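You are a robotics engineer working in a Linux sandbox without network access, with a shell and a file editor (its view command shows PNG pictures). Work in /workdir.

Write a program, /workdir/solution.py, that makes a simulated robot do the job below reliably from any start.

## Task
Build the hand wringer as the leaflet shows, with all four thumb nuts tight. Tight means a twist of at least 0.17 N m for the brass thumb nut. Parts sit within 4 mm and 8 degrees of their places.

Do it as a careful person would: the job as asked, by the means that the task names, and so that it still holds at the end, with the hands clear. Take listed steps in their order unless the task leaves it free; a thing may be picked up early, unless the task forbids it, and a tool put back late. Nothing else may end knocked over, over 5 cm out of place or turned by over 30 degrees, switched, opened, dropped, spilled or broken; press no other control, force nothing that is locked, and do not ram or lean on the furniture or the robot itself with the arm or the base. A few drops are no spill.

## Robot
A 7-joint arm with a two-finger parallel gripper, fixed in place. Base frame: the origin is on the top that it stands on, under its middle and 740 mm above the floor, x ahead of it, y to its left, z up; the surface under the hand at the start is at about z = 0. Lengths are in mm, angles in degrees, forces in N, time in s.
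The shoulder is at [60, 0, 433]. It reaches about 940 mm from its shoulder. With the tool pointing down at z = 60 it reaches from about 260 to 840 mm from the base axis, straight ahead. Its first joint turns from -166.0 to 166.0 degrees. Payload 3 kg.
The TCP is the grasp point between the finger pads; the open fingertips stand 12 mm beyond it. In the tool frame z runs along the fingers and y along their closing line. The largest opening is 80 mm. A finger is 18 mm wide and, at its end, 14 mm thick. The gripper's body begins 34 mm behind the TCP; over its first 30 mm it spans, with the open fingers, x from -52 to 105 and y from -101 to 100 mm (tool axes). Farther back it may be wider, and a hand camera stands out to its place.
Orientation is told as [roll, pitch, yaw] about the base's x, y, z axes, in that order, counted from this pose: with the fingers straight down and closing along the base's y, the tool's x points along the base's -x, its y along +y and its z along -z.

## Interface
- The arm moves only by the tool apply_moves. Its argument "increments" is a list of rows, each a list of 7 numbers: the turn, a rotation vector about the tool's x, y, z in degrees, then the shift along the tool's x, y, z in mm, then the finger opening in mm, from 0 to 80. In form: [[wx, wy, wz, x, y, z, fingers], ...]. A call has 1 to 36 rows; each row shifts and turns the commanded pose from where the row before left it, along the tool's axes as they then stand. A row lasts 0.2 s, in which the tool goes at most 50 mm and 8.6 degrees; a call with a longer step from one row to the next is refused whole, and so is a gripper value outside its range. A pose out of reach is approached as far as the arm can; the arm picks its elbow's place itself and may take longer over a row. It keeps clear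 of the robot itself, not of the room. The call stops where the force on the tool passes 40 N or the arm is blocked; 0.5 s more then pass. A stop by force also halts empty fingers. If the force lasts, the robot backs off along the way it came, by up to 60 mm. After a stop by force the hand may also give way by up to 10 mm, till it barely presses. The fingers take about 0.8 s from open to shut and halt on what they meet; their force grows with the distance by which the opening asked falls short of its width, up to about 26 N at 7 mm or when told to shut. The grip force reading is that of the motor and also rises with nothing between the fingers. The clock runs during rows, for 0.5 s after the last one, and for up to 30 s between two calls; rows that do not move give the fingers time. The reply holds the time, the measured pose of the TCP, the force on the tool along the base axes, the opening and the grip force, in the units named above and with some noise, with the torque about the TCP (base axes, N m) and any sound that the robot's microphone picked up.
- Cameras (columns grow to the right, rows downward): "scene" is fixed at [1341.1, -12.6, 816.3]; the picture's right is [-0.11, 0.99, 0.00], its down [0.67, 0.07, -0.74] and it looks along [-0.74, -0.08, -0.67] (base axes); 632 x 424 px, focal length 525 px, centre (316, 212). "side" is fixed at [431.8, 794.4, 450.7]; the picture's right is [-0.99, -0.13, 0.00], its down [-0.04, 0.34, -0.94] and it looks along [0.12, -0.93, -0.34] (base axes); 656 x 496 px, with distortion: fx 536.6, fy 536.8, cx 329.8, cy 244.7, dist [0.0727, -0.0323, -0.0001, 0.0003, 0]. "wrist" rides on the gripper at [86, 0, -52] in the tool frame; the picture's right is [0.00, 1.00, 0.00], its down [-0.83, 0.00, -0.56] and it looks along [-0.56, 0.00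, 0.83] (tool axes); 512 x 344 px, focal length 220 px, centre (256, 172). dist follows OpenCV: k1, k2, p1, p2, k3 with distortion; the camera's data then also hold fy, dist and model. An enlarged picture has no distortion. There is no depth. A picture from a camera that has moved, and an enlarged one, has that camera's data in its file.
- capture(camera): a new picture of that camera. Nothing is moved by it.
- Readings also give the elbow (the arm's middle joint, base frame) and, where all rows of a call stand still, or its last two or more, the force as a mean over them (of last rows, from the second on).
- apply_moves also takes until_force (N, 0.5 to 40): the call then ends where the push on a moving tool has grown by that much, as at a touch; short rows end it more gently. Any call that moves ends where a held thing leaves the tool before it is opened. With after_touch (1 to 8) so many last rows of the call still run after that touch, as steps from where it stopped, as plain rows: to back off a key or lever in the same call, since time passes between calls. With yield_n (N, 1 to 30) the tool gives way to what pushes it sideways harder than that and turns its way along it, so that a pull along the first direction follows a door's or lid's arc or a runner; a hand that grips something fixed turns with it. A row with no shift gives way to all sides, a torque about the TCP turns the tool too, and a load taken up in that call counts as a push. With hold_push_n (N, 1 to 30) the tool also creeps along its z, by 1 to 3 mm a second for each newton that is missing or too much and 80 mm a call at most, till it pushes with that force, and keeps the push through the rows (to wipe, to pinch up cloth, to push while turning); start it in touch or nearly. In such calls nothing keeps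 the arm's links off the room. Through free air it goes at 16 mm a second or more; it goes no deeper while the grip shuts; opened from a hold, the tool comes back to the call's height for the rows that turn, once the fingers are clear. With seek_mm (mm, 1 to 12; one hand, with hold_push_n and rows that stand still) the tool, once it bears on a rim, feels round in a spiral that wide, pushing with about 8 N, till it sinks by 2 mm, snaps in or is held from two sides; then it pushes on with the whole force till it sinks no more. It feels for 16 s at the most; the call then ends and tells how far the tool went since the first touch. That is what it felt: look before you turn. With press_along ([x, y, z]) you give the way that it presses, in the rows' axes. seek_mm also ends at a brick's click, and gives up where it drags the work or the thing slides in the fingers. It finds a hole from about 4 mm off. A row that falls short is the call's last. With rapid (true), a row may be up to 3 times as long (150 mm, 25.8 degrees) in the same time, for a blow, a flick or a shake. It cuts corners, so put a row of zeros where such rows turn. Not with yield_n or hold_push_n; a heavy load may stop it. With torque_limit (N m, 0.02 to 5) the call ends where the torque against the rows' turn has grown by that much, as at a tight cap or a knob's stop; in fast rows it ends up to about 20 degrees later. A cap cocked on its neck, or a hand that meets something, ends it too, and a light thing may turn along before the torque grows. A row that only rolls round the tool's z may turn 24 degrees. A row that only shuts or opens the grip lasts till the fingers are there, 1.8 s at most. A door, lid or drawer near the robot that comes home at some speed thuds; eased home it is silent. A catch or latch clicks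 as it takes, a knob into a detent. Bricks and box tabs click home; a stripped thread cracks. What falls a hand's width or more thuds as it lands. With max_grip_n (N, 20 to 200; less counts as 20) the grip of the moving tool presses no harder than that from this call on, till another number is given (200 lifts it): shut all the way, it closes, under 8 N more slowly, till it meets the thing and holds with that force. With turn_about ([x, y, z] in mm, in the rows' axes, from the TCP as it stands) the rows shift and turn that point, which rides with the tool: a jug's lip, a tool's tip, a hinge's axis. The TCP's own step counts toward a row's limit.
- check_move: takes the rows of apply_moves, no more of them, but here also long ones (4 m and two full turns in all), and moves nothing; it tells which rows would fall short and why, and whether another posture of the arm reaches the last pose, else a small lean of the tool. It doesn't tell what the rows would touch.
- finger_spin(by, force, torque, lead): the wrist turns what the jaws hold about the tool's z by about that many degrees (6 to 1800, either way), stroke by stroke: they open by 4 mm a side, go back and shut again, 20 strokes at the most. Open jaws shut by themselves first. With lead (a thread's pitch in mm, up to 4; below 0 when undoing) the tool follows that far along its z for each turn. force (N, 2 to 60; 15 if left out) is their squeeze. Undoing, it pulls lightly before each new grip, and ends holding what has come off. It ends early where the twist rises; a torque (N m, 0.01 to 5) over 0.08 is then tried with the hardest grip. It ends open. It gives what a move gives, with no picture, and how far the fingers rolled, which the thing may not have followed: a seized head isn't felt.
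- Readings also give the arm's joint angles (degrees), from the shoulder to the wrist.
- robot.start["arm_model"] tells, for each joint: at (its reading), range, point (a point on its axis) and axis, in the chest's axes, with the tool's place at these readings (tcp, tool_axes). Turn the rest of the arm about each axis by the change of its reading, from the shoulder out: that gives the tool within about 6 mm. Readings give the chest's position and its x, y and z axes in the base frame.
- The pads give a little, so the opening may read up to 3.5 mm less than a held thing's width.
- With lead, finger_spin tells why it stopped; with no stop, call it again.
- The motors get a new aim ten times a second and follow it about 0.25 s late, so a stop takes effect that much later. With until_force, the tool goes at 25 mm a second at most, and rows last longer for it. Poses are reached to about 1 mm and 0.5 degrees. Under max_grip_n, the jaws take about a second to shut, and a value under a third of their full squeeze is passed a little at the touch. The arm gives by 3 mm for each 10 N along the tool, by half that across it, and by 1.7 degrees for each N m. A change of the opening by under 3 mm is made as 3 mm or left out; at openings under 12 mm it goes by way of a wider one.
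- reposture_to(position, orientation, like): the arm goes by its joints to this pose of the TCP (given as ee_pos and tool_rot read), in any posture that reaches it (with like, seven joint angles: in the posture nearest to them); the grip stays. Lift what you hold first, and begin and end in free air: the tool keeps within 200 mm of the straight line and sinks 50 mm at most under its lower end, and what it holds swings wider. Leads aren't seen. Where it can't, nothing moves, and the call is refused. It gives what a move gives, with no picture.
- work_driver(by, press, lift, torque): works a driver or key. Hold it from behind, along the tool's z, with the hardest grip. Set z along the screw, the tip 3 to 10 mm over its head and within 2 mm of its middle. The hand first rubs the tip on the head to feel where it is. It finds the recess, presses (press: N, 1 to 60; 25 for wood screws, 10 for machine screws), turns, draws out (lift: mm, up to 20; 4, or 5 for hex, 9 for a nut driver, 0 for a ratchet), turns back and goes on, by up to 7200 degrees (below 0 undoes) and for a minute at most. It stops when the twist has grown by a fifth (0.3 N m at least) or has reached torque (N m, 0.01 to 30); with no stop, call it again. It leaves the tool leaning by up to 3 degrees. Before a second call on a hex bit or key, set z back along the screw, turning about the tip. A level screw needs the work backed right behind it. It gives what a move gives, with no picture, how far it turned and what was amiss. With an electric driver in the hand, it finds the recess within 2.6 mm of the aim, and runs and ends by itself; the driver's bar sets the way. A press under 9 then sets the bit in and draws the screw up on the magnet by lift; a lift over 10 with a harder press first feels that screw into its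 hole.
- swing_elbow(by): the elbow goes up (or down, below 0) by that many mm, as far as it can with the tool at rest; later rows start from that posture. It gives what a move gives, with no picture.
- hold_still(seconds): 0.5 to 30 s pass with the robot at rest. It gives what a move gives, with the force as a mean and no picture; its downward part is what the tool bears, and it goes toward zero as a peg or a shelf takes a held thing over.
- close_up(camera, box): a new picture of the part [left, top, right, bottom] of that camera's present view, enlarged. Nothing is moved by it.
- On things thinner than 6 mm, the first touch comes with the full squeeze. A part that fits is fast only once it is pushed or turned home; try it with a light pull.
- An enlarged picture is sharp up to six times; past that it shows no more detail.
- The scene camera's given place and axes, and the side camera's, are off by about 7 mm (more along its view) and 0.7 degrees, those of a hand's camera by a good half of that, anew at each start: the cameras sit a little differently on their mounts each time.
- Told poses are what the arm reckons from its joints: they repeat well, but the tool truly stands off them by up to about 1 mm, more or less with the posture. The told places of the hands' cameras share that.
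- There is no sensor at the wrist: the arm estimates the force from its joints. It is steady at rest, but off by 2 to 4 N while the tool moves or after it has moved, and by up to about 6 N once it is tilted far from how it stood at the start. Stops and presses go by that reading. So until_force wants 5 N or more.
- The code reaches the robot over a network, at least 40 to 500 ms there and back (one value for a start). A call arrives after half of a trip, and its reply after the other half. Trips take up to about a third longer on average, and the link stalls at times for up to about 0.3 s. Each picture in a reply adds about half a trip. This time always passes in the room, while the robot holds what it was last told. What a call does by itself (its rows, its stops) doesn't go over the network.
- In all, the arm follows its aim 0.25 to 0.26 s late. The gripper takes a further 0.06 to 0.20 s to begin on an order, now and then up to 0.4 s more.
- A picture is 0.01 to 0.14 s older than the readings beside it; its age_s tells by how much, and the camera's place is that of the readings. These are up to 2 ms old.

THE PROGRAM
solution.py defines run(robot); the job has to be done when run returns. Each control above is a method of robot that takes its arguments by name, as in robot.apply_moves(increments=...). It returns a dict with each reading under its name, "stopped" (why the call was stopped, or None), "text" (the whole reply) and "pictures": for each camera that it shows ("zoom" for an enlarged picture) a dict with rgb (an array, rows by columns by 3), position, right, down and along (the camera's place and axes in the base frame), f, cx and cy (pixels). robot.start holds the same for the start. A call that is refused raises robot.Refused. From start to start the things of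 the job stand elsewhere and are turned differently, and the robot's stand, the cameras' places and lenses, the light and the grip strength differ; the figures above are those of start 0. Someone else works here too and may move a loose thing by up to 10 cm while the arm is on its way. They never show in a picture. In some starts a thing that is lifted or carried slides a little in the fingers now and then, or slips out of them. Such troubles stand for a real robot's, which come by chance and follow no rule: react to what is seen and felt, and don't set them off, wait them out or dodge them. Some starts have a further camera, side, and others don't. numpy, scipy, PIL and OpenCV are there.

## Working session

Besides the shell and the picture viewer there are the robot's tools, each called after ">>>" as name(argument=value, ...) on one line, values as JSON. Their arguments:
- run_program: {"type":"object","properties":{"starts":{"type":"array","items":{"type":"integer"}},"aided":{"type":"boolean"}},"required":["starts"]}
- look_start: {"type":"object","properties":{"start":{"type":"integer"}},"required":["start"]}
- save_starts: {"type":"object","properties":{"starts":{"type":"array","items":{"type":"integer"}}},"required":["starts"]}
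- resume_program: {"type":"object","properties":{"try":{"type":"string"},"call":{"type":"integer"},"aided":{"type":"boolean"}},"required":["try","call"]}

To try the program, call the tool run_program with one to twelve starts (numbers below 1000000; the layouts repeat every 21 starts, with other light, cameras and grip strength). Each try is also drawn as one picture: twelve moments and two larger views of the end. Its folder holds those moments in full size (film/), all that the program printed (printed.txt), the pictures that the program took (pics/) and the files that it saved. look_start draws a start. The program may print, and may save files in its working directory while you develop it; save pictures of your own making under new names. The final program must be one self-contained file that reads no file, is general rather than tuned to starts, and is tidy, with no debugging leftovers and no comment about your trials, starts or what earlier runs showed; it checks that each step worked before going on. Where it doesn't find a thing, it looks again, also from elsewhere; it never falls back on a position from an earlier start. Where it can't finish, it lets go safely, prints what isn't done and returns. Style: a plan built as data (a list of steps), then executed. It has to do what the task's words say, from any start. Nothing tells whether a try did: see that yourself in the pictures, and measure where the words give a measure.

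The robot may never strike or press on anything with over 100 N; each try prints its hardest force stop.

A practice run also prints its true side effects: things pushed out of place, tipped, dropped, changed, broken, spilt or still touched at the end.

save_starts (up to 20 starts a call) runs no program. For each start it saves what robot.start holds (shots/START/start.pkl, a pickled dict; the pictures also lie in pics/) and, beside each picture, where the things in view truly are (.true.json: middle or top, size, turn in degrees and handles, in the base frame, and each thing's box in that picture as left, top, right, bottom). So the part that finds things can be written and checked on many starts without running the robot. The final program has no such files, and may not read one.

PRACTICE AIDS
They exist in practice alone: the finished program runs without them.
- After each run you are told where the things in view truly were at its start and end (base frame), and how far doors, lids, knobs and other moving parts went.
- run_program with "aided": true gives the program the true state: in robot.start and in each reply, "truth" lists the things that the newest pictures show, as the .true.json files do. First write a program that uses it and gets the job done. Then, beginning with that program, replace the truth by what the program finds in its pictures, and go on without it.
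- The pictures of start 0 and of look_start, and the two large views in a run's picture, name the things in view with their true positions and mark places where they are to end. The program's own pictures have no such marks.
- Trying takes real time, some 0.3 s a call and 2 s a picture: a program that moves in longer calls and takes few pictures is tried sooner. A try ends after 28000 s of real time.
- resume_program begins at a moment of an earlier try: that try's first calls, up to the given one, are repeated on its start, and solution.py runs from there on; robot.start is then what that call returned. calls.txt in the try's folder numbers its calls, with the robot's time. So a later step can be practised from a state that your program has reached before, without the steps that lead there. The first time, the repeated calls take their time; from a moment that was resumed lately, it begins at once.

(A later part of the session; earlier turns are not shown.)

```bash
cd /workdir; cat src/30_vision.py src/40_arm.py
```

```text
# ---------------------------------------------------------------- fitting shapes to pictures

def in_sight(points, eye, bodies):
    """Which of the points none of the bodies (shapes and their places) hides from the eye."""
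    seen = np.ones(len(points), bool)
    for shape, place in bodies:
        into = inverse(place)
        local, local_eye = carry(into, points), carry(into, eye)
        near = seen & ((np.maximum(local, local_eye) > shape.corners[0]) & (np.minimum(local, local_eye) < shape.corners[-1])).all(1)
        if near.any():
            seen[near] = ~shape.hides(local[near], local_eye)
    return seen


class View:
    """A picture and its camera; mount is the correction to the camera's told place.

    table holds the table's hues. fill tells for each pixel how much it looks like what is sought, and covers are
    the bodies that may hide that.
    """

    def __init__(self, picture, mount=np.eye(4)):
        self.rgb = np.asarray(picture["rgb"])
        self.f, self.centre = picture["f"], np.array([picture["cx"], picture["cy"]]) - 0.5
        axes = np.array([picture["right"], picture["down"], picture["along"]], float).T
        self.told = pose(picture["position"], Rotation.from_matrix(axes).as_matrix())
        self.camera = self.told @ mount
        self.size = np.array(self.rgb.shape[1::-1])
        self.tone = cv2.GaussianBlur(np.sqrt(self.rgb.astype(np.float32) + 6), (0, 0), 0.8)
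        self.grain = 1.5 * np.median(np.linalg.norm(self.tone[:, 2:] - self.tone[:, :-2], axis=2)) / 2 + 0.02
        self.table, self.fill, self.covers = None, None, []

    def pixels(self, points):
        """Pixels of points given in the camera's frame."""
        return self.centre + self.f * points[..., :2] / np.maximum(points[..., 2:], 1.0)

    def project(self, points):
        return self.pixels(carry(inverse(self.camera), points))

    def on_level(self, pixels, z):
        """Where the rays through these pixels meet the level z."""
        flat_rays = (np.asarray(pixels, float) - self.centre) / self.f
        rays = np.concatenate([flat_rays, np.ones_like(flat_rays[..., :1])], -1) @ self.camera[:3, :3].T
        return self.camera[:3, 3] + rays * (z - self.camera[2, 3]) / np.minimum(rays[..., 2:], -1e-3)

    def inside(self, pixels, margin=0):
        return ((pixels >= margin) & (pixels <= self.size - 1 - margin)).all(-1)

    def hues(self):
        """log(red / green), log(green / blue) and log(green) of each pixel."""
        red, green, blue = cv2.split(np.log(cv2.GaussianBlur(self.rgb.astype(np.float32), (0, 0), 0.7) + 8))
        return cv2.merge([red - green, green - blue, green])

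    def gauge(self, table, bodies):
        """Finds how light the table, which has about these hues, is round each pixel; the bodies are left out."""
        pixels = np.stack(np.meshgrid(*(np.arange(4, n, 8) for n in self.size)), -1)
        hues, free = self.hues[4::8, 4::8], np.ones(self.rgb.shape[:2], bool)
        for shape, place in bodies:
            free &= ~self.silhouette(shape, place, 3)
        free = free[4::8, 4::8] & (np.abs(hues[..., :2] - table[:2]) < 0.08).all(-1)
        nodes, samples = self.on_level(pixels[1::4, 1::4], 0), self.on_level(pixels[free], 0)
        lights = np.r_[hues[free][:, 2], table[2]]
        near = np.linalg.norm(nodes[..., None, :] - samples, axis=-1) < 100
        order = np.argsort(lights)
        sums = np.concatenate([near, np.full((*near.shape[:2], 1), 12)], -1)[..., order].cumsum(-1)
        light = lights[order][(sums < sums[..., -1:] / 2).sum(-1)].astype(np.float32)
        self.table = np.dstack(np.broadcast_arrays(*table[:2], cv2.resize(light, self.size.tolist()))).astype(np.float32)

    def likeness(self, colour):
        """How much each pixel looks like a colour, from 0 to 1."""
        (low, high), hues = np.array(colour, np.float32).T, self.hues - self.table
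        like = np.clip(0.5 + (np.minimum(hues - low, high - hues) / np.float32([0.06, 0.06, 0.2])).min(2), 0, 1)
        if colour is BRASS:
            like[self.rgb[..., :2].min(2) > GLARE] = 1
        return like

    def shows(self, points):
        """Which of the points are in the picture and not covered."""
        return self.inside(self.project(points)) & in_sight(points, self.camera[:3, 3], self.covers)

    def sample(self, image, pixels):
        pixels = pixels.astype(np.float32)
        return cv2.remap(image, pixels[..., 0], pixels[..., 1], cv2.INTER_LINEAR, borderMode=cv2.BORDER_REPLICATE)

    def cover(self, bodies):
        """Names the bodies (shapes and their places) that may hide what is looked for."""
        self.covers = []
        for shape, place in bodies:
            pixels = self.project(carry(place, shape.corners))
            if (pixels.max(0) > 0).all() and (pixels.min(0) < self.size).all():
                self.covers.append((shape, place))

    def outline(self, shape, to_camera, margin=3):
        """The edge points of a shape that are in sight, their pixels and the edges' normals there."""
        eye = inverse(to_camera)[:3, 3]
        points, tangents = shape.edges(eye)
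        seen = carry(to_camera, points)
        pixels = self.pixels(seen)
        along = self.pixels(carry(to_camera, points + 0.1 * tangents)) - pixels
        length = np.linalg.norm(along, axis=1)
        keep = self.inside(pixels, margin) & (seen[:, 2] > 20) & (length > 0.02 * self.f / np.abs(seen[:, 2]))
        keep[keep] = ~shape.hides(points[keep], eye)
        keep[keep] = in_sight(carry(self.camera, seen[keep]), self.camera[:3, 3], self.covers)
        along = along[keep] / length[keep, None]
        return points[keep], pixels[keep], np.stack([-along[:, 1], along[:, 0]], 1)

    def profiles(self, pixels, normals, reach):
        """How sharply the picture changes across each edge point, from -reach to reach pixels beside it."""
        steps = np.arange(-reach - 1, reach + 2)[None, :, None]
        along = np.stack([normals[:, 1], -normals[:, 0]], 1)
        strip = sum(self.sample(self.tone, (pixels + k * along)[:, None] + steps * normals[:, None]) for k in (-1.5, 0, 1.5))
        return np.linalg.norm(strip[:, 2:] - strip[:, :-2], axis=2) / (6 * self.grain)

    def outward(self, shape, to_camera, points, pixels, normals):
        """For the edge points on a shape's silhouette, which way of the normal leads off it (1 or -1); else 0."""
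        back, aside = inverse(to_camera), 0.9 * normals / carry(to_camera, points)[:, 2:]
        rays = np.vstack([(pixels - self.centre) / self.f + side * aside for side in SIDES])
        hit = shape.hides(carry(back, 2000 * np.c_[rays, np.ones(len(rays))]), back[:3, 3], 0).reshape(2, -1)
        return hit[0].astype(int) - hit[1]

    def ridges(self, pixels, normals, outward, reach):
        """The candidates for an edge beside each point: their offsets and their weights, from 0 to 1.

        A silhouette edge counts little where the sought colour lies outside it.
        """
        g = self.profiles(pixels, normals, reach + 3)
        left, middle, right = g[:, 2:-4], g[:, 3:-3], g[:, 4:-2]
        peak = (middle >= left) & (middle > right)
        offsets = np.arange(-reach, reach + 1) + peak * 0.5 * (right - left) / np.maximum(2 * middle - left - right, 1e-6)
        height = np.maximum(middle - 0.7 * np.minimum(g[:, :-6], g[:, 6:]), 0) ** 2
        fill = self.sample(self.fill, pixels[:, None] + np.arange(-reach - 3, reach + 4)[None, :, None] * normals[:, None])
        wrong = np.maximum(outward[:, None] * (fill[:, 6:] - fill[:, :-6]), 0)
        return offsets, peak * height / (height + 4.0) * (1 - 0.95 * wrong)

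    def edge_maps(self, scale):
        """For each of eight directions, how much like an edge across it the picture is, shrunk by scale."""
        tone = cv2.resize(self.tone, None, fx=1 / scale, fy=1 / scale, interpolation=cv2.INTER_AREA)
        gx, gy = (cv2.Sobel(tone, cv2.CV_32F, *order, scale=1 / 8) for order in ((1, 0), (0, 1)))
        slopes = np.array([np.linalg.norm(gx * np.cos(a) + gy * np.sin(a), axis=2) for a in np.arange(8) * np.pi / 8])
        square = np.maximum(slopes - 1.5 * np.roll(slopes, 4, 0), 0) ** 2
        maps = (square / (square + max(0.25, 2 * self.grain / scale) ** 2)).astype(np.float32)
        return np.pad([cv2.GaussianBlur(m, (0, 0), 0.7) for m in maps], ((0, 0), (1, 1), (1, 1)))

    def silhouette(self, shape, place, margin=0):
        """Which pixels the hull of a shape takes up, widened by margin pixels."""
        mask = np.zeros(self.rgb.shape[:2], np.uint8)
        outline = cv2.convexHull(np.clip(self.project(carry(place, shape.hull)), -5000, 5000).astype(np.int32))
        cv2.fillPoly(mask, [outline], 1)
        cv2.polylines(mask, [outline], True, 1, 2 * margin + 1)
        return mask > 0


def grid(spans, step):
    """All shifts up to the spans, step apart."""
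    return np.stack(np.meshgrid(*(step * np.arange(-int(s / step), int(s / step) + 1) for s in spans)), -1).reshape(-1, len(spans))


def search(shape, view, places, shifts, step, keep=5):
    """The places, each moved by any of the shifts (step mm apart), at which the shape best fits edges and colour."""
    into = inverse(view.camera)
    per_mm = view.f / carry(into, places[0][:3, 3])[2]
    scale = max(1.0, 0.6 * step * per_mm)
    maps = view.edge_maps(scale)
    limit = np.array(maps.shape[:0:-1]) - 1
    moves = (shifts @ into[:3, :3].T).astype(np.float32)[:, None]
    found = []
    for place in places:
        outline = view.outline(shape, into @ place, margin=-len(view.rgb) / 2)
        count = len(outline[0])
        if count < 8:
            continue
        points, pixels, normals = (part[np.linspace(0, count - 1, min(count, 140)).astype(int)] for part in outline)
        outward = view.outward(shape, into @ place, points, pixels, normals)
        bins = np.round(np.arctan2(normals[:, 1], normals[:, 0]) * 8 / np.pi).astype(int) % 8
        pixels = view.pixels(carry(into @ place, points).astype(np.float32) + moves)
        cells = np.clip((pixels + 0.5) / scale + 1, 0, limit).astype(int)
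        scores = maps[bins, cells[..., 1], cells[..., 0]].mean(1)
        scores += view.sample(view.fill, view.pixels(carry(into @ place, shape.core[:60]).astype(np.float32) + moves)).mean(1) / 2
        off = outward[:, None] * normals * (1 + 0.6 * step * per_mm)
        scores += (view.sample(view.fill, pixels - off) - view.sample(view.fill, pixels + off)).sum(1) / (np.abs(outward).sum() + 5) / 2
        found += [(scores[k], shifted(place, shifts[k])) for k in np.argsort(scores)[-12:]]
    best = []
    for _, place in sorted(found, key=lambda pair: -pair[0]):
        if len(best) < keep and all(np.abs(carry(place - other, shape.corners)).max() > 1.6 * step for other in best):
            best.append(place)
    return best


def adjust(shape, views, to_camera, sigma, reach, start=0.0):
    """Finds the parameters x, near 0 as sigma tells, with which the shape lies on the edges in the views.

    to_camera(x, k) gives the shape's pose in the camera of view k; at x = start it is up to reach mm off.
    Returns x and the share of the shape's edges that were found.
    """
    sigma = np.asarray(sigma, float)
    x = np.zeros(len(sigma)) + start
    found = count = 0
    for blur in np.r_[reach / 2 * 0.65 ** np.arange(7), 0, 0]:
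        normal, pull = np.diag(1 / sigma ** 2), -x / sigma ** 2
        found = count = 0
        for k, view in enumerate(views):
            into = to_camera(x, k)
            points, pixels, normals = view.outline(shape, into)
            if len(points) < 4:
                continue
            width = np.clip(blur * view.f / carry(into, points)[:, 2], 0.9, 12)
            outward = view.outward(shape, into, points, pixels, normals)
            offsets, weights = view.ridges(pixels, normals, outward, int(2.5 * width.max()) + 1)
            found += (weights * (np.abs(offsets) < 1.5)).max(1).sum()
            count += len(points)
            weights = weights * np.exp(-0.5 * (offsets / width[:, None]) ** 2)
            total = weights.sum(1)
            miss = (weights * offsets).sum(1) / (total + 1e-6)
            trust = total / (total + 0.3) / (1.0 + width) ** 2
            J = np.stack([((view.pixels(carry(to_camera(x + step, k), points)) - pixels) * normals).sum(1) * 100
                          for step in 0.01 * np.eye(len(x))], 1)
            normal += J.T @ (J * trust[:, None])
            pull += J.T @ (miss * trust)
        x += np.linalg.solve(normal, pull)
    return x, found / (count + 10)


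# ---------------------------------------------------------------- the arm

class Arm:
    """The arm's kinematics, its readings and its moves; aim is the pose that it was last told."""

    def __init__(self, robot):
        self.robot = robot
        model, start = robot.start["arm_model"], robot.start
        chest = pose(start["chest position"], np.array(start["chest axes"], float).T)
        self.at, self.points = np.array(model["at"], float), carry(chest, model["point"])
        self.axes = np.array(model["axis"], float) @ chest[:3, :3].T
        self.axes /= np.linalg.norm(self.axes, axis=1, keepdims=True)
        self.end = chest @ pose(model["tcp"], Rotation.from_matrix(np.array(model["tool_axes"], float).T).as_matrix())
        self.low, self.high = np.array(model["range"], float).T + [[2], [-2]]
        self.low[3], self.low[4], self.high[4] = 35, -100, 100
        self.opening = 80.0
        self.read(start)

    def read(self, reply, aim=None):
        self.tool = pose(reply["ee_pos"], Rotation.from_euler("xyz", reply["tool_rot"], degrees=True).as_matrix() @ DOWN)
        self.joints, self.width = np.array(reply["joint angles"], float), reply["width"]
        self.aim = self.tool if aim is None or reply["stopped"] or apart(aim, self.tool)[0] > 10 else aim
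        self.reply, self.at_rest = reply, False
        return reply["stopped"]

    def forward(self, joints):
        """The tool's pose at these joint angles, and a point and the direction of each joint's axis."""
        turn, shift = np.eye(3), np.zeros(3)
        points, axes = np.zeros((7, 3)), np.zeros((7, 3))
        for k in range(7):
            points[k], axes[k] = turn @ self.points[k] + shift, turn @ self.axes[k]
            turn = turn @ spin(self.axes[k] * (joints[k] - self.at[k]))
            shift = points[k] - turn @ self.points[k]
        return pose(shift, turn) @ self.end, points, axes

    def solve(self, goal, joints):
        """Joint angles near the given ones that reach the goal with the elbow upright, or None."""
        def error(q):
            tool, points, axes = self.forward(q)
            turn = cv2.Rodrigues(goal[:3, :3] @ tool[:3, :3].T)[0].ravel()
            jacobian = np.radians(np.vstack([np.cross(axes, tool[:3, 3] - points).T, 300 * axes.T]))
            return np.r_[goal[:3, 3] - tool[:3, 3], 300 * turn], jacobian

        q, damping, stiffness = np.clip(joints, self.low, self.high), 0.3, np.array([1, 1, 1, 1, 4, 1, 1.0])
        q[0], q[2] = q[0] + q[2] * np.cos(np.radians(q[1])), 0
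        miss, jacobian = error(q)
        for _ in range(40):
            if miss @ miss < 0.01:
                return q
            free = np.array([1, 1, 0, 1, 1, 1, 1.0])
            for _ in range(3):
                J = jacobian * free
                step = np.linalg.solve(J.T @ J + np.diag(damping * stiffness), J.T @ miss)
                stuck = ((q <= self.low) & (step < 0)) | ((q >= self.high) & (step > 0))
                if not stuck.any():
                    break
                free[stuck] = 0
            trial = np.clip(q + step * min(1, 25 / (np.abs(step).max() + 1e-9)), self.low, self.high)
            new_miss, new_jacobian = error(trial)
            if new_miss @ new_miss < 0.99 * miss @ miss:
                q, miss, jacobian, damping = trial, new_miss, new_jacobian, max(damping / 4, 1e-3)
            elif damping > 100:
                break
            else:
                damping *= 20
        return None

    def posture(self, goal):
        """Joint angles that reach the goal with the elbow upright, or None."""
        wrist = carry(goal, (0, 0, -207)) - self.points[0]
        bearing = np.degrees(np.arctan2(wrist[1], wrist[0]))
        middle = (self.low[6] + self.high[6]) / 2
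        roll = middle + wrap(bearing - np.degrees(np.arctan2(-goal[0, 1], goal[1, 1])) - middle)
        return self.solve(goal, np.array([bearing, 25, 0, 115, 0, 40, roll]))

    def at_ease(self, joints):
        """Whether every joint has some play left."""
        return np.minimum(joints - self.low, self.high - joints).min() > 5

    def balls(self, joints):
        """The centres of balls of LINK_RADIUS that cover the elbow and the forearm."""
        _, points, axes = self.forward(joints)
        forearm = [points[4] - along * axes[4] for along in (0, 70, 140, 210, 280)]
        return np.array([points[3], points[5] + 55 * axes[5], points[5] - 55 * axes[5], *forearm])

    def height(self, joints):
        """How high the elbow or the forearm stands."""
        return self.balls(joints)[:, 2].max()

    def slide(self, goal, mm=40.0, opening=None, **options):
        """Moves the tool straight to the goal, mm a row; returns why it was stopped, if it was."""
        self.opening = self.opening if opening is None else float(opening)
        distance, angle = apart(self.aim, goal)
        count = int(max(distance / mm, angle / min(8, mm / 3))) + 1
        poses = [between(self.aim, goal, k / count) for k in range(count + 1)]
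        steps = [inverse(a) @ b for a, b in zip(poses, poses[1:])]
        rows = [[*spin_of(step).tolist(), *step[:3, 3].tolist(), self.opening] for step in steps]
        for k in range(0, count, 36):
            if self.read(self.robot.apply_moves(increments=rows[k:k + 36], **options), poses[min(k + 36, count)]):
                break
        return self.reply["stopped"]

    def swing(self, joints):
        """Moves to a posture by the joints; returns why it was stopped, if it was."""
        goal = self.forward(joints)[0]
        angles = Rotation.from_matrix(goal[:3, :3] @ DOWN).as_euler("xyz", degrees=True)
        try:
            return self.read(self.robot.reposture_to(position=goal[:3, 3].tolist(), orientation=angles.tolist(),
                                                     like=joints.tolist()), goal)
        except self.robot.Refused as refusal:
            return str(refusal)

    def seek(self):
        """Feels round for a hole below, pressing lightly, and sinks into it."""
        self.read(self.robot.apply_moves(increments=[[0, 0, 0, 0, 0, 0, self.opening]] * 5, hold_push_n=8, seek_mm=5,
                                         press_along=(-self.tool[2, :3]).tolist()))

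    def settle(self):
        if not self.at_rest:
            self.read(self.robot.hold_still(seconds=0.5), self.aim)
            self.at_rest = True

    def jaws(self, opening):
        self.opening = float(opening)
        self.read(self.robot.apply_moves(increments=[[0, 0, 0, 0, 0, 0, self.opening]]), self.aim)


# ---------------------------------------------------------------- what stands where, and ways between

LINK_RADIUS = 66.0
HEADROOM = 785.0  # the elbow stays this low, for the shelf over the bench
WALL = 260.0


class Scene:
    """The things that are known, and how far the arm keeps from them."""

    def __init__(self, arm, things):
        self.arm, self.things = arm, list(things)

    def all_of(self, kind):
        return [thing for thing in self.things if thing.kind is kind]

    @property
    def frame(self):
        return self.all_of(FRAME)[0]

    def loose(self, kind):
        return [thing for thing in self.all_of(kind) if thing.seat is None]

    def add(self, thing):
        """Notes a thing; the rack lies under the two rollers, with its y toward the top roller."""
        self.things.append(thing)
        rollers = [roller for kind in ROLLERS for roller in self.loose(kind)]
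        if len(rollers) == 2 and not self.all_of(RACK):
            crank, top = (roller.place for roller in rollers)
            side = np.sign((inverse(top) @ crank)[1, 3])
            self.things.append(Thing(RACK, levelled(top @ flat(0, side * ROLLER_PITCH / 2, 0, 90 + 90 * side), 0)))

    def riders(self):
        """The rack and the rollers on it."""
        return [*self.all_of(RACK), *self.loose(TOP_ROLLER), *self.loose(CRANK_ROLLER)]

    def move(self, thing, place):
        """Notes a new place of a thing, and of what lies on it or under it."""
        motion, riders = place @ inverse(thing.place), self.riders()
        for other in riders if thing in riders else [thing]:
            other.place = motion @ other.place

    def move_frame(self, place):
        self.frame.place = place
        for thing in self.things:
            if thing.seat is not None:
                thing.place = place @ thing.seat

    def gap(self, shape, place, skip=(), table=True):
        """How far a body keeps from the things and from the table, up to 30 mm."""
        gap = min(30.0, carry(place, shape.hull)[:, 2].min()) if table else 30.0
        into = inverse(place)
        for thing in self.things:
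            if thing not in skip and gap > -1:
                gap = shape.gap(thing.kind.shape, into @ thing.place, gap)
        return gap

    def elbow_room(self, joints):
        """How far the elbow and the forearm keep from the stand, the leaflet and the wall behind it."""
        balls = self.arm.balls(joints)
        gaps = [STAND.shape.distance(balls[1:5]).min() + 12]
        for leaflet in self.all_of(LEAFLET):
            points = carry(inverse(leaflet.place), balls)
            gaps += [LEAFLET.shape.distance(points).min(), WALL - points[:, 1].max()]
        return min(gaps) - LINK_RADIUS

    def clearance(self, joints, opening, load=None):
        """How far the arm, the hand and the load keep from everything."""
        tool, skip = self.arm.forward(joints)[0], [load.thing] if load else []
        gap = min(self.elbow_room(joints), self.gap(hand_shape(round(opening)), tool, skip))
        return min(gap, self.gap(load.thing.kind.shape, tool @ load.in_hand, skip)) if load else gap

    def climb(self, joints, height, room):
        """Postures on a way of straight lines from this one up to the height, or None; room tells a posture's clearance."""
        arm = self.arm
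        tool = arm.forward(joints)[0]
        outward = unit((tool[:3, 3] - arm.points[0]) * (1, 1, 0))
        rise, wanted = (height - tool[2, 3]) * Z, min(10, room(joints) - 1)
        bends = [(), (rise / 3,), (rise * 2 / 3,), (-60 * tool[:3, 2],), (40 * outward,), (80 * outward,)]
        for bend, out in itertools.product(bends, (0, 40, 80, 130)):
            corners, postures = [tool, *(shifted(tool, shift) for shift in (*bend, rise + out * outward))], [joints]
            for a, b in zip(corners, corners[1:]):
                count, q = int(apart(a, b)[0] / 12) + 1, postures[-1]
                for k in range(count):
                    q = arm.solve(between(a, b, (k + 1) / count), q)
                    if q is None or room(q) < wanted:
                        break
                else:
                    postures.append(q)
                    continue
                break
            else:
                return postures
        return None

    def route(self, goal, opening, load=None):
        """A way to the goal posture: postures to slide up through, and postures to swing to and slide down through."""
        arm = self.arm

        def room(joints):
            return self.clearance(joints, opening, load)

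        @functools.cache
        def column(end, height):
            joints = (arm.joints, goal)[end]
            if not height:
                return [joints] if room(joints) > 14 else None
            return self.climb(joints, height, room) if arm.forward(joints)[0][2, 3] < height - 20 else None

        def swing_is_free(a, b):
            floor = min(arm.forward(a)[0][2, 3], arm.forward(b)[0][2, 3]) - 40
            count = int(np.abs((b - a) * (1, 1, 1, 1, 0.6, 0.6, 0.4)).max() / 1.5) + 2
            ends = np.array([room(a), room(b)])
            for share in sorted(np.arange(1, count) / count, key=lambda s: abs(s - 0.5)):
                joints = a + share * (b - a)
                wanted = min(22, (ends - 2 + count * np.array([share, 1 - share])).min())
                if arm.forward(joints)[0][2, 3] < floor or arm.height(joints) > HEADROOM + 4 or room(joints) < wanted:
                    return False
            return True

        for heights in sorted(itertools.product((0, 215, 290, 370), repeat=2), key=lambda pair: (max(pair), sum(pair))):
            up, down = column(0, heights[0]), column(1, heights[1])
            if up and down and swing_is_free(up[-1], down[-1]):
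                return up[1:], down[::-1]
        return None
```

```bash
cd /workdir; cat src/50_eyes.py src/60_plan.py
```

```text
# ---------------------------------------------------------------- finding things

FOUND = 0.4  # the score from which a fit counts
SURE = 0.55  # the same, for a thing that may be anywhere
LYING = (3, 3, 0.7, 0.2, 0.2, 5)  # how far a thing that lies flat may be off its guessed place, in mm and degrees
SEATED = (2, 2, 3, 2, 2, 3)
HELD = (0.7, 0.4, 0.4, 0.5, 0.7, 0.7)
SLID = (3, 0.4, 3, 0.7, 5, 0.7)


def blobs(mask):
    """The pixels of each patch of a mask, the largest first."""
    count, labels = cv2.connectedComponents(cv2.morphologyEx(mask.astype(np.uint8), cv2.MORPH_OPEN, np.ones((3, 3))))
    return sorted((np.argwhere(labels == k)[:, ::-1] for k in range(1, count)), key=len, reverse=True)


def best_fit(shape, view, guesses, shifts, step, sigma, pivot=np.eye(4)):
    """The score and the place of a shape that lies at one of the guesses, moved by one of the shifts.

    sigma tells how it may then still move, about pivot in its own frame.
    """
    into, back = inverse(view.camera), inverse(pivot)
    best = (0.0, guesses[0])
    for guess in search(shape, view, guesses, shifts, step):
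        x, share = adjust(shape, [view], lambda x, _: into @ guess @ pivot @ twist(x) @ back, sigma, 2.5 * step)
        place = guess @ pivot @ twist(x) @ back
        core = carry(place, shape.core)
        core = core[view.shows(core)]
        colour = view.sample(view.fill, view.project(core)[None]).mean() if len(core) else 0.5
        best = max(best, (share * min(1.0, 0.4 + colour), place), key=lambda fit: fit[0])
    return best


def fit_lying(kind, view, place, spread, turn, sigma=LYING):
    """Fits a thing that lies flat, up to spread mm and turn degrees off the place."""
    step = max(1.0, kind.size / 70, spread / 20)
    turns = grid([min(turn, kind.period / 2)], np.degrees(3 * step / kind.size))[:, 0]
    guesses = [place @ flat(0, 0, 0, angle) for angle in turns]
    return best_fit(kind.shape, view, guesses, grid((spread, spread, 0), step), step, sigma)


def overview(picture):
    """The places of the frame and of the leaflet in a picture of the whole bench; None for one that is not found.

    Seen from before the leaflet, the frame's x points to the right.
    """
    view = View(picture)
    view.table = np.median(view.hues, (0, 1))
    view.fill = view.likeness(GREEN)
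    for blob in blobs(view.fill > 0.5)[:2]:
        guess = flat(*view.on_level(blob.mean(0), 30)[:2])
        score, frame = fit_lying(FRAME, view, guess, 50, 90, (8, 8, 5, 0.3, 0.3, 4))
        if score > FOUND:
            break
    else:
        return None, None
    light, window = np.ascontiguousarray(view.hues[..., 2]), np.ones((int(view.f / 45) | 1,) * 2, np.uint8)
    around = grid((200, 100, 0), 25)
    table = np.median(view.sample(light, view.project(carry(frame, around[np.abs(around[:, 0]) > 140]))[None]))
    paper = cv2.morphologyEx(light, cv2.MORPH_CLOSE, window)
    view.fill = cv2.blur(((paper > table + 0.2) & (paper - cv2.erode(light, window) > 0.25)).astype(np.float32), window.shape)
    guesses = [frame @ flat(0, 0, 0, side) @ flat(0, 200, 0, yaw) for side in (0, 180) for yaw in range(-40, 41, 4)]
    score, leaflet = best_fit(LEAFLET.shape, view, guesses, grid((300, 300, 0), 12), 12, (10, 10, 5, 0.5, 0.5, 4))
    if (inverse(frame) @ leaflet)[1, 3] < 0:
        frame = frame @ flat(0, 0, 0, 180)
    if score < 0.6 or FRAME.shape.gap(LEAFLET.shape, inverse(frame) @ leaflet, 20) < 10:
        return levelled(frame, 0), None
    return levelled(frame, 0), levelled(frame, 0) @ levelled(inverse(frame) @ leaflet, 0)


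class Eyes:
    """The camera on the hand: lens is its told pose in the tool's frame, mount the correction to it."""

    def __init__(self, robot, arm, scene):
        self.robot, self.arm, self.scene = robot, arm, scene
        self.wide = View(robot.start["pictures"]["wrist"])
        self.lens, self.mount = inverse(arm.tool) @ self.wide.told, np.eye(4)
        self.table = None

    def picture(self, points=None):
        """A new picture, enlarged to the points if there are any."""
        self.arm.settle()
        if points is None:
            return View(self.robot.capture(camera="wrist")["pictures"]["wrist"], self.mount)
        size = self.wide.size
        pixels = np.clip(self.wide.pixels(carry(inverse(self.arm.tool @ self.lens @ self.mount), points)), 0, size)
        half = np.clip((np.ptp(pixels, axis=0) / size).max(), 0.17, 1) * size / 2
        middle = np.clip((pixels.min(0) + pixels.max(0)) / 2, half, size - half)
        reply = self.robot.close_up(camera="wrist", box=np.r_[middle - half, middle + half].tolist())
        return View(reply["pictures"]["zoom"], self.mount)

    def bodies(self, *skip):
        """All that can hide something from the camera."""
        fingers = (hand_shape(round(self.arm.width), False), self.arm.tool)
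        return [fingers] + [(thing.kind.shape, thing.place) for thing in self.scene.things if thing not in skip]

    def expect(self, thing, view):
        """Prepares a view for fitting the thing."""
        if view.table is None:
            view.gauge(self.table, [(thing.kind.shape, thing.place), *self.bodies()[1:]])
        view.fill = view.likeness(thing.kind.colour)
        view.cover(self.bodies(thing))
        return view

    def close_view(self, thing, margin):
        """A new picture of a thing and a margin round it, prepared for fitting the thing."""
        corners = thing.kind.shape.corners
        return self.expect(thing, self.picture(carry(thing.place, corners + margin * np.sign(corners - corners.mean(0)))))

    def viewpoints(self, points, distance, skip=()):
        """Postures that show the points from this distance, the best first."""
        camera, target, found = self.lens @ self.mount, (points.min(0) + points.max(0)) / 2, []
        bearing = np.degrees(np.arctan2(*(target - self.arm.points[0])[1::-1]))
        for pitch, turn in itertools.product((20, 0, 35, -15), range(0, 360, 30)):
            axes = spin((bearing + turn) * Z) @ DOWN @ spin(pitch * Y)
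            eye = target - distance * axes @ camera[:3, 2]
            tool = pose(eye - axes @ camera[:3, 3], axes)
            joints = self.arm.posture(tool) if tool[2, 3] > 125 else None
            if joints is None or not self.arm.at_ease(joints) or self.scene.clearance(joints, self.arm.opening) < 22:
                continue
            bodies = [(hand_shape(round(self.arm.opening), False), tool)] + self.bodies(*skip)[1:]
            seen = in_sight(points, eye, bodies) & self.wide.inside(self.wide.pixels(carry(inverse(tool @ camera), points)), 10)
            found.append((abs(pitch - 20) / 200 + np.abs(joints - self.arm.joints).sum() / 2000 - seen.mean(), joints))
        return [joints for _, joints in sorted(found, key=lambda pair: pair[0])]

    def learn_table(self, view):
        """Takes the table's hues from around the frame."""
        around = grid((200, 130, 0), 10)
        pixels = view.project(carry(self.scene.frame.place, around[(np.abs(around) > (150, 95, 0)).any(1)]))
        self.table = np.median(view.sample(view.hues, pixels[view.inside(pixels)][None])[0], 0)

    def calibrate(self, views):
        """Finds the camera's mount and the frame's place from several views of the frame; tells how well they fit."""
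        def to_camera(x, k):
            return inverse(views[k].camera @ twist(x[:6])) @ frame @ twist(x[6:])

        def misses(x):
            return np.concatenate([x / sigma] + [0.3 * (views[k].pixels(carry(to_camera(x, k), points)) - pixels).ravel()
                                                 for k, points, pixels in sightings])

        frame, sigma, sightings = self.scene.frame.place, np.array([5, 5, 5, 0.6, 0.6, 0.6, 10, 10, 0.1, 0.02, 0.02, 3]), []
        for k, view in enumerate(views):
            view.gauge(self.table, [])
            view.fill = view.likeness(GREEN)
            score, place = best_fit(FRAME.shape, view, [frame], grid((18, 18, 12), 2), 2, (5, 5, 5, 1, 1, 1.5))
            points, pixels, _ = view.outline(FRAME.shape, inverse(view.camera) @ place)
            if score > FOUND:
                sightings.append((k, points[::20], pixels[::20]))
        rough = least_squares(misses, np.zeros(12), loss="soft_l1").x
        x, share = adjust(FRAME.shape, views, lambda x, k: to_camera(rough + x, k), sigma, 1.5)
        self.mount = self.mount @ twist((rough + x)[:6])
        self.scene.move_frame(levelled(frame @ twist((rough + x)[6:]), 0))
        return share

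    def locate(self, thing, spread, turn, view=None):
        """Looks for a thing that lies flat near its place; returns the score and the place."""
        view = self.expect(thing, view) if view else self.close_view(thing, spread + 2)
        score, place = fit_lying(thing.kind, view, thing.place, spread, turn)
        return score, levelled(place, place[2, 3])

    def identify(self, kinds, overall, blob):
        """The best score for one of these kinds at a blob of a picture, and the thing if it lies there in full view."""
        patches = [overall.on_level(blob, kind.rest + 8) for kind in kinds]
        middles = [(points.min(0) + points.max(0)) / 2 for points in patches]
        span, size = np.ptp(patches[0], axis=0).max() / 2, max(kind.size for kind in kinds)
        view = self.picture(middles[0] + grid((1, 1, 0), 1) * (span + 0.25 * size + 6))
        fits = [(*self.locate(Thing(kind, flat(x, y, kind.rest)), max(8, 0.2 * kind.size, span - 0.4 * kind.size), 180, view), kind)
                for kind, (x, y, _) in zip(kinds, middles)]
        score, place, kind = max(fits, key=lambda fit: fit[0])
        place = levelled(place, kind.rest)
        clear = self.scene.gap(kind.shape, place, self.scene.all_of(RACK), table=False) > -2
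        whole = view.shows(carry(place, kind.shape.skin)).mean() > 0.8
        return score * clear, Thing(kind, place) if score > SURE and clear and whole else None

    def spot(self, missing):
        """Adds the missing things that are in view to the scene; returns the view and the points that stay in doubt."""
        view, doubts = self.picture(), [np.zeros((0, 3))]
        view.gauge(self.table, self.bodies()[1:])
        for colour in (BLUE, WOOD, PALE, GREEN, RED, BRASS, BLACK):
            mask = view.likeness(colour) > 0.5
            while kinds := [kind for kind in missing() if kind.colour is colour]:
                view.cover(self.bodies())
                for shape, place in self.bodies()[1:]:
                    mask &= ~view.silhouette(shape, place, 1)
                blob = next(iter(blobs(mask)), None)
                if blob is None:
                    break
                mask[blob[:, 1], blob[:, 0]] = False
                points, size = view.on_level(blob, kinds[0].rest + 8), kinds[0].size
                width, length = sorted(cv2.minAreaRect(points[:, :2].astype(np.float32))[1])
                ragged = size > 100 and len(blob) < 0.45 * np.prod(cv2.minAreaRect(blob.astype(np.float32))[1])
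                if ragged or not (7 < width < 100 and 0.25 * size < length < 1.3 * size + 50) or view.shows(points).mean() < 0.6:
                    continue
                whole = view.inside(blob, 3).all() and np.linalg.norm(points - view.camera[:3, 3], axis=1).min() < 560
                score, thing = self.identify(kinds, view, blob) if whole else (FOUND, None)
                if thing:
                    self.scene.add(thing)
                elif score > 0.3:
                    doubts.append(points)
        return view, np.vstack(doubts)

    def in_hand(self, load, spread):
        """Fits the held part, which may have slid and swung between the jaws; returns the score and its pose in them.

        A picture hardly tells how far off a small part is: unless it has clearly slid, it keeps its distance.
        """
        load.thing.place = self.arm.tool @ load.in_hand
        view = self.close_view(load.thing, spread + 2)
        shape, size, tool = load.thing.kind.shape, load.thing.kind.size, view.told @ inverse(self.lens)
        step, pivot, into = max(0.8, size / 160), inverse(load.in_hand), inverse(view.camera) @ tool
        swings = grid([2.5 * spread * min(1, 60 / size)], np.degrees(3 * step / size))[:, 0]
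        guesses = [tool @ twist((0, 0, 0, 0, angle, 0)) @ load.in_hand for angle in swings]
        stayed = best_fit(shape, view, [tool @ load.in_hand], np.zeros((1, 3)), step, HELD, pivot)
        slid = best_fit(shape, view, guesses, grid((spread, 0, spread), step) @ tool[:3, :3].T, step, SLID, pivot)
        score, motion = stayed[0], inverse(tool) @ stayed[1] @ pivot
        if slid[0] > stayed[0] + 0.04:
            score, motion = slid[0], inverse(tool) @ slid[1] @ pivot
            start = np.r_[motion[:3, 3], spin_of(motion)]
            motion = twist(adjust(shape, [view], lambda x, _: into @ twist(x) @ load.in_hand, SLID, 0, start)[0])
        middle = carry(load.in_hand, shape.corners.mean(0))
        shift, ray = carry(motion, middle) - middle, unit(carry(motion, middle) - inverse(into)[:3, 3])
        if size < 100 and np.linalg.norm(np.cross(shift, ray)) < 1.3 and abs(shift @ ray) < 5.5:
            motion = shifted(motion, -0.9 * (shift @ ray) * ray)
        return score, motion @ load.in_hand

    def frame_near(self, x, span, spread):
        """Fits the frame by its piece round x, as it shows from here; returns the score and its place."""
        frame, skin = self.scene.frame, FRAME.shape.skin
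        view = self.expect(frame, self.picture(carry(frame.place, skin[np.abs(skin[:, 0] - x) < span] * (1.05, 1.05, 1))))
        return best_fit(FRAME.shape, view, [levelled(frame.place, 0)], grid((spread, spread, 0), 1), 1, (2, 2, 1, 0.1, 0.1, 0.3))

    def seated(self, thing, rise):
        """Fits a part that is up to rise over its seat; returns the score and how it stands off the seat.

        Up to 2 mm along the line of sight are put down to the picture.
        """
        shape, view = thing.kind.shape, self.close_view(thing, 8 + rise)
        score, place = best_fit(shape, view, [shifted(thing.place, rise / 2 * Z)], grid((2, 2, 3 + rise / 2), 1), 1, SEATED)
        ray = unit((place - view.camera)[:3, 3])
        return score, inverse(thing.place) @ shifted(place, np.clip((thing.place - place)[:3, 3] @ ray, -2, 2) * ray)


# ---------------------------------------------------------------- the plan, and how to take and to put a part

class Step(NamedTuple):
    """A part and its seat on the frame.

    It first meets the frame at the height entry and is let go at the height release, or up to slack higher,
    leaning outward by lean. A nut is then turned down with this torque, in N m.
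    """
    kind: Kind
    seat: tuple
    entry: float
    release: float
    slack: float = 2.5
    lean: float = 0.0
    torque: float = 0.0

    def __str__(self):
        return f"{self.kind.name} at {self.seat[:2]}"


PLAN = [
    Step(TRAY, (0, 0, 10), 14, 10),
    *(Step(LOWER_BLOCK, (a * 112, 0, 20), 125, 90, 20) for a in SIDES),
    Step(CRANK_ROLLER, (0, 0, 46), 139, 46),
    Step(TOP_ROLLER, (0, 0, 82), 139, 82),
    *(Step(UPPER_BLOCK, (a * 112, 0, 94), 125, 95.5) for a in SIDES),
    *(Step(BUFFER, (a * 112, 0, 108), 125, 108) for a in SIDES),
    *(Step(YOKE, (a * 112, 0, 125.2), 150, 125.2) for a in SIDES),
    *(Step(NUT, (a * 112, b * 25, 135.2), 150, 141.5, torque=0.27) for b in SIDES for a in SIDES),
    *(Step(BOARD, (0, b * 54, 48), 58, 53, 2, -b * 13) for b in SIDES[::-1]),
]
LIFT = 30.0
RACK_PLAY = 38.0  # how far from its place the rack may be left


class Take(NamedTuple):
    """How a thing is taken: the grip, the opening of the jaws and the posture above it."""
    cost: float
    thing: Thing
    grip: Grip
    opening: float
    joints: np.ndarray


class Put(NamedTuple):
    """How a part is built in: its turn on the frame and the posture above the frame."""
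    cost: float
    turn: float
    joints: np.ndarray


def standoff(kind):
    """The shift of the tool from a grip back to where the camera sees the whole part."""
    return pose((0, 0, -120 if kind.size > 100 else -65))


def clear_height(kind):
    """The height at which a part passes over the studs."""
    return STUD_TOP + 15 - kind.shape.corners[0, 2]


@contextlib.contextmanager
def supposing(things, motion):
    """Moves things in thought, for the time of a with block."""
    places = [thing.place for thing in things]
    for thing in things:
        thing.place = motion @ thing.place
    try:
        yield
    finally:
        for thing, place in zip(things, places):
            thing.place = place


class Planner:
    """Chooses grips and postures that the arm reaches without touching anything."""

    def __init__(self, arm, scene):
        self.arm, self.scene = arm, scene
        self.failed = []

    def beside(self, more=(), without=()):
        """A planner for the scene with some things added and some left out."""
        return Planner(self.arm, Scene(self.arm, [t for t in self.scene.things if t not in without] + list(more)))

    def over_seat(self, step, turn, height):
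        """The place of a part on its way into its seat."""
        x, y, _ = step.seat
        return self.scene.frame.place @ twist((x, y, height, step.lean, 0, 0)) @ flat(0, 0, 0, turn)

    def follow(self, tools, opening, skip):
        """The cost of going through these poses and the posture at the last one, or None."""
        if any(self.scene.gap(hand_shape(round(opening)), tool, skip) < 1.2 for tool in tools[1:]):
            return None
        cost, joints = 0.0, None
        for tool in tools:
            joints = self.arm.posture(tool) if joints is None else self.arm.solve(tool, joints)
            if joints is None or self.scene.elbow_room(joints) < 8:
                return None
            play = np.minimum(joints - self.arm.low, self.arm.high - joints)
            if play[6] < 4:
                return None
            cost += np.maximum(0, 12 - play).sum()
        return cost, joints

    def take(self, thing, grip):
        tool = thing.place @ grip.tool
        for play in (12, 8, 5):
            opening = min(80.0, grip.width + play)
            hand = hand_shape(round(opening))
            gap = self.scene.gap(hand, tool, [thing], table=False)
            if gap > 2 and carry(tool, hand.hull)[:, 2].min() > 1.5:
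                above = tool @ standoff(thing.kind)
                way = self.follow([tool, shifted(tool, LIFT * Z), between(tool, above, 0.5), above], opening, [thing])
                cost = grip.cost + 3 * max(0, 8 - gap) + 2 * (12 - play) + 40 * self.failed.count((thing, grip))
                return way and Take(cost + way[0], thing, grip, opening, way[1])
        return None

    def any_take(self, thing):
        best = None
        for grip in sorted(thing.kind.grips, key=lambda grip: grip.cost):
            take = self.take(thing, grip) if best is None or grip.cost < best.cost else None
            if take and (best is None or take.cost < best.cost):
                best = take
        return best

    def puts(self, step, grip, skip):
        """The ways to build in a part that is held with this grip; the top roller may go in at any roll."""
        in_hand, opening = inverse(grip.upright if step.kind is TOP_ROLLER else grip.tool), grip.width + 5
        for turn in np.arange(0, 360, step.kind.period or 15):
            tools = [self.over_seat(step, turn, height) @ inverse(in_hand)
                     for height in (step.release, step.entry + 5, clear_height(step.kind))]
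            gap = self.scene.gap(hand_shape(round(opening)), tools[0], skip)
            way = gap > 0.7 and self.follow(tools, opening, skip)
            if way:
                yield Put(way[0] + 3 * max(0, 5 - gap), turn, way[1])

    def ways(self, step):
        """The best way to take a loose part that also lets the arm build it in, or None."""
        things, best, known = self.scene.loose(step.kind), None, {}
        for grip, thing in sorted(itertools.product(step.kind.grips, things), key=lambda pair: pair[0].cost):
            if best and grip.cost >= best.cost:
                break
            take = self.take(thing, grip)
            if take is None:
                continue
            like = grip if step.kind.period else next(g for g in step.kind.grips if g.pitch == grip.pitch)
            if like not in known:
                known[like] = list(self.puts(step, like, [thing]))
            for put in known[like]:
                turning = abs(take.joints[6] - self.arm.joints[6]) + abs(take.joints[6] - put.joints[6])
                cost = take.cost + put.cost + 0.03 * turning
                if best is None or cost < best.cost:
                    best = take._replace(cost=cost)
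        return best

    def haul(self, step, drawn):
        """How to draw the rack on so that the arm gets at the step's roller: a take (None if it stays) and a distance.

        The rack has been drawn toward the robot by drawn so far. Returns None if no distance will do.
        """
        riders = self.scene.riders()
        top, options = riders[1], []
        for distances in (np.arange(0, 125 - drawn, 5), np.arange(-5, -RACK_PLAY - drawn - 1, -5)):
            for distance in distances:
                with supposing(riders, pose(distance * riders[0].place[:3, 1])):
                    if distance and min(self.scene.gap(t.kind.shape, t.place, riders, table=False) for t in riders) < 5:
                        break
                    far = abs(drawn + distance) > RACK_PLAY - (4 if distance else 0)
                    toll = (30 if distance else 0) + abs(distance) / 2 + (30 if far else 0)
                    if (far and step.kind is TOP_ROLLER) or any(cost < toll for cost, _ in options):
                        continue
                    take = self.ways(step)
                    if take:
                        options.append((take.cost + toll, distance))
        for share, (_, distance) in itertools.product((1, 0.5), sorted(options)):
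            if not distance:
                return None, 0
            for grip in sorted(HAULS, key=lambda grip: grip.cost):
                takes = []
                for part in (0, 1, 0.33, 0.67):
                    with supposing(riders, pose(part * share * distance * riders[0].place[:3, 1])):
                        takes.append(self.take(top, grip) if all(takes) else None)
                if all(takes):
                    return takes[0]._replace(opening=min(take.opening for take in takes)), share * distance
        return None

    def in_the_way(self, step, drawn):
        """A thing that has to be laid elsewhere before the step can be done, or None."""
        scene = self.scene
        others = [t for t in scene.things if t.kind.grips and t.seat is None and t.kind not in ROLLERS]
        if step.kind in ROLLERS:
            haul, riders = self.beside(without=others).haul(step, drawn), self.scene.riders()
            with supposing(riders, pose((haul[1] if haul else 0) * riders[0].place[:3, 1])):
                return next((t for t in others if Scene(self.arm, riders).gap(t.kind.shape, t.place, table=False) < 6), None)
        parts = scene.loose(step.kind)
        for part in parts:
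            if self.any_take(part):
                return part
        for part in parts:
            for other in sorted(others, key=lambda t: scene.gap(part.kind.shape, part.place, set(scene.things) - {t}, False)):
                if other is not part and self.beside(without=[other]).any_take(part) and self.any_take(other):
                    return other
        return None

    def with_rollers(self):
        """A planner for the scene with the rollers in the frame as well."""
        return self.beside([Thing(s.kind, self.over_seat(s, 0, s.seat[2])) for s in PLAN if s.kind in ROLLERS])

    def hemmed_in(self):
        """A part that can be taken now, but not once the rollers are in, or None."""
        later = self.with_rollers().beside(without=self.scene.riders()[1:])
        parts = [t for t in self.scene.things if t.kind.grips and t.seat is None and t.kind not in ROLLERS]
        return next((part for part in parts if not later.any_take(part) and self.any_take(part)), None)

    def spot(self, take, bench):
        """A free place within the bench's outline to lay the thing, where it is easy to take again, or None."""
        thing, frame, later = take.thing, self.scene.frame.place, self
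        if self.scene.loose(CRANK_ROLLER) and thing.kind not in (TRAY, LOWER_BLOCK):
            riders = self.scene.riders()
            later = self.with_rollers().beside(Thing(t.kind, shifted(t.place, distance * riders[0].place[:3, 1]))
                                               for t in riders for distance in (35, 70))
        points = carry(frame, grid((450, 300, 0), 15)) * (1, 1, 0)
        points = points[np.abs(np.linalg.norm(points - self.arm.points[0] * (1, 1, 0), axis=1) - 480) < 220]
        points = points[np.argsort(np.linalg.norm(points - thing.place[:3, 3], axis=1))][3:]
        yaws = (0, 180, 90, 270, 45, 135, 225, 315)
        places = [(flat(x, y, 0, yaw_of(frame) + yaw), None) for x, y, _ in points for yaw in yaws]
        if thing.kind is TRAY:
            places[:0] = [(board.place @ flat(0, 0, 10, yaw), board) for yaw in yaws for board in self.scene.loose(BOARD)]
        for room, (place, under) in itertools.product((24, 14), places):
            corners = carry(place, thing.kind.shape.corners)[:, :2]
            if not under and ((corners @ bench[:, :2].T + bench[:, 2]).max() > 0
                              or later.scene.gap(thing.kind.shape, place, [thing], table=False) < room):
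                continue
            if under and later.scene.gap(thing.kind.shape, place, [thing, *self.scene.loose(BOARD)], table=False) < 10:
                continue
            with supposing([thing], place @ inverse(thing.place)):
                down = self.take(thing, take.grip)
                again = filter(None, (later.take(thing, grip) for grip in thing.kind.grips if grip.cost == 0))
                if down and down.cost < take.grip.cost + 55 - room and any(other.cost < 48 - room for other in again):
                    return place
        return None
```

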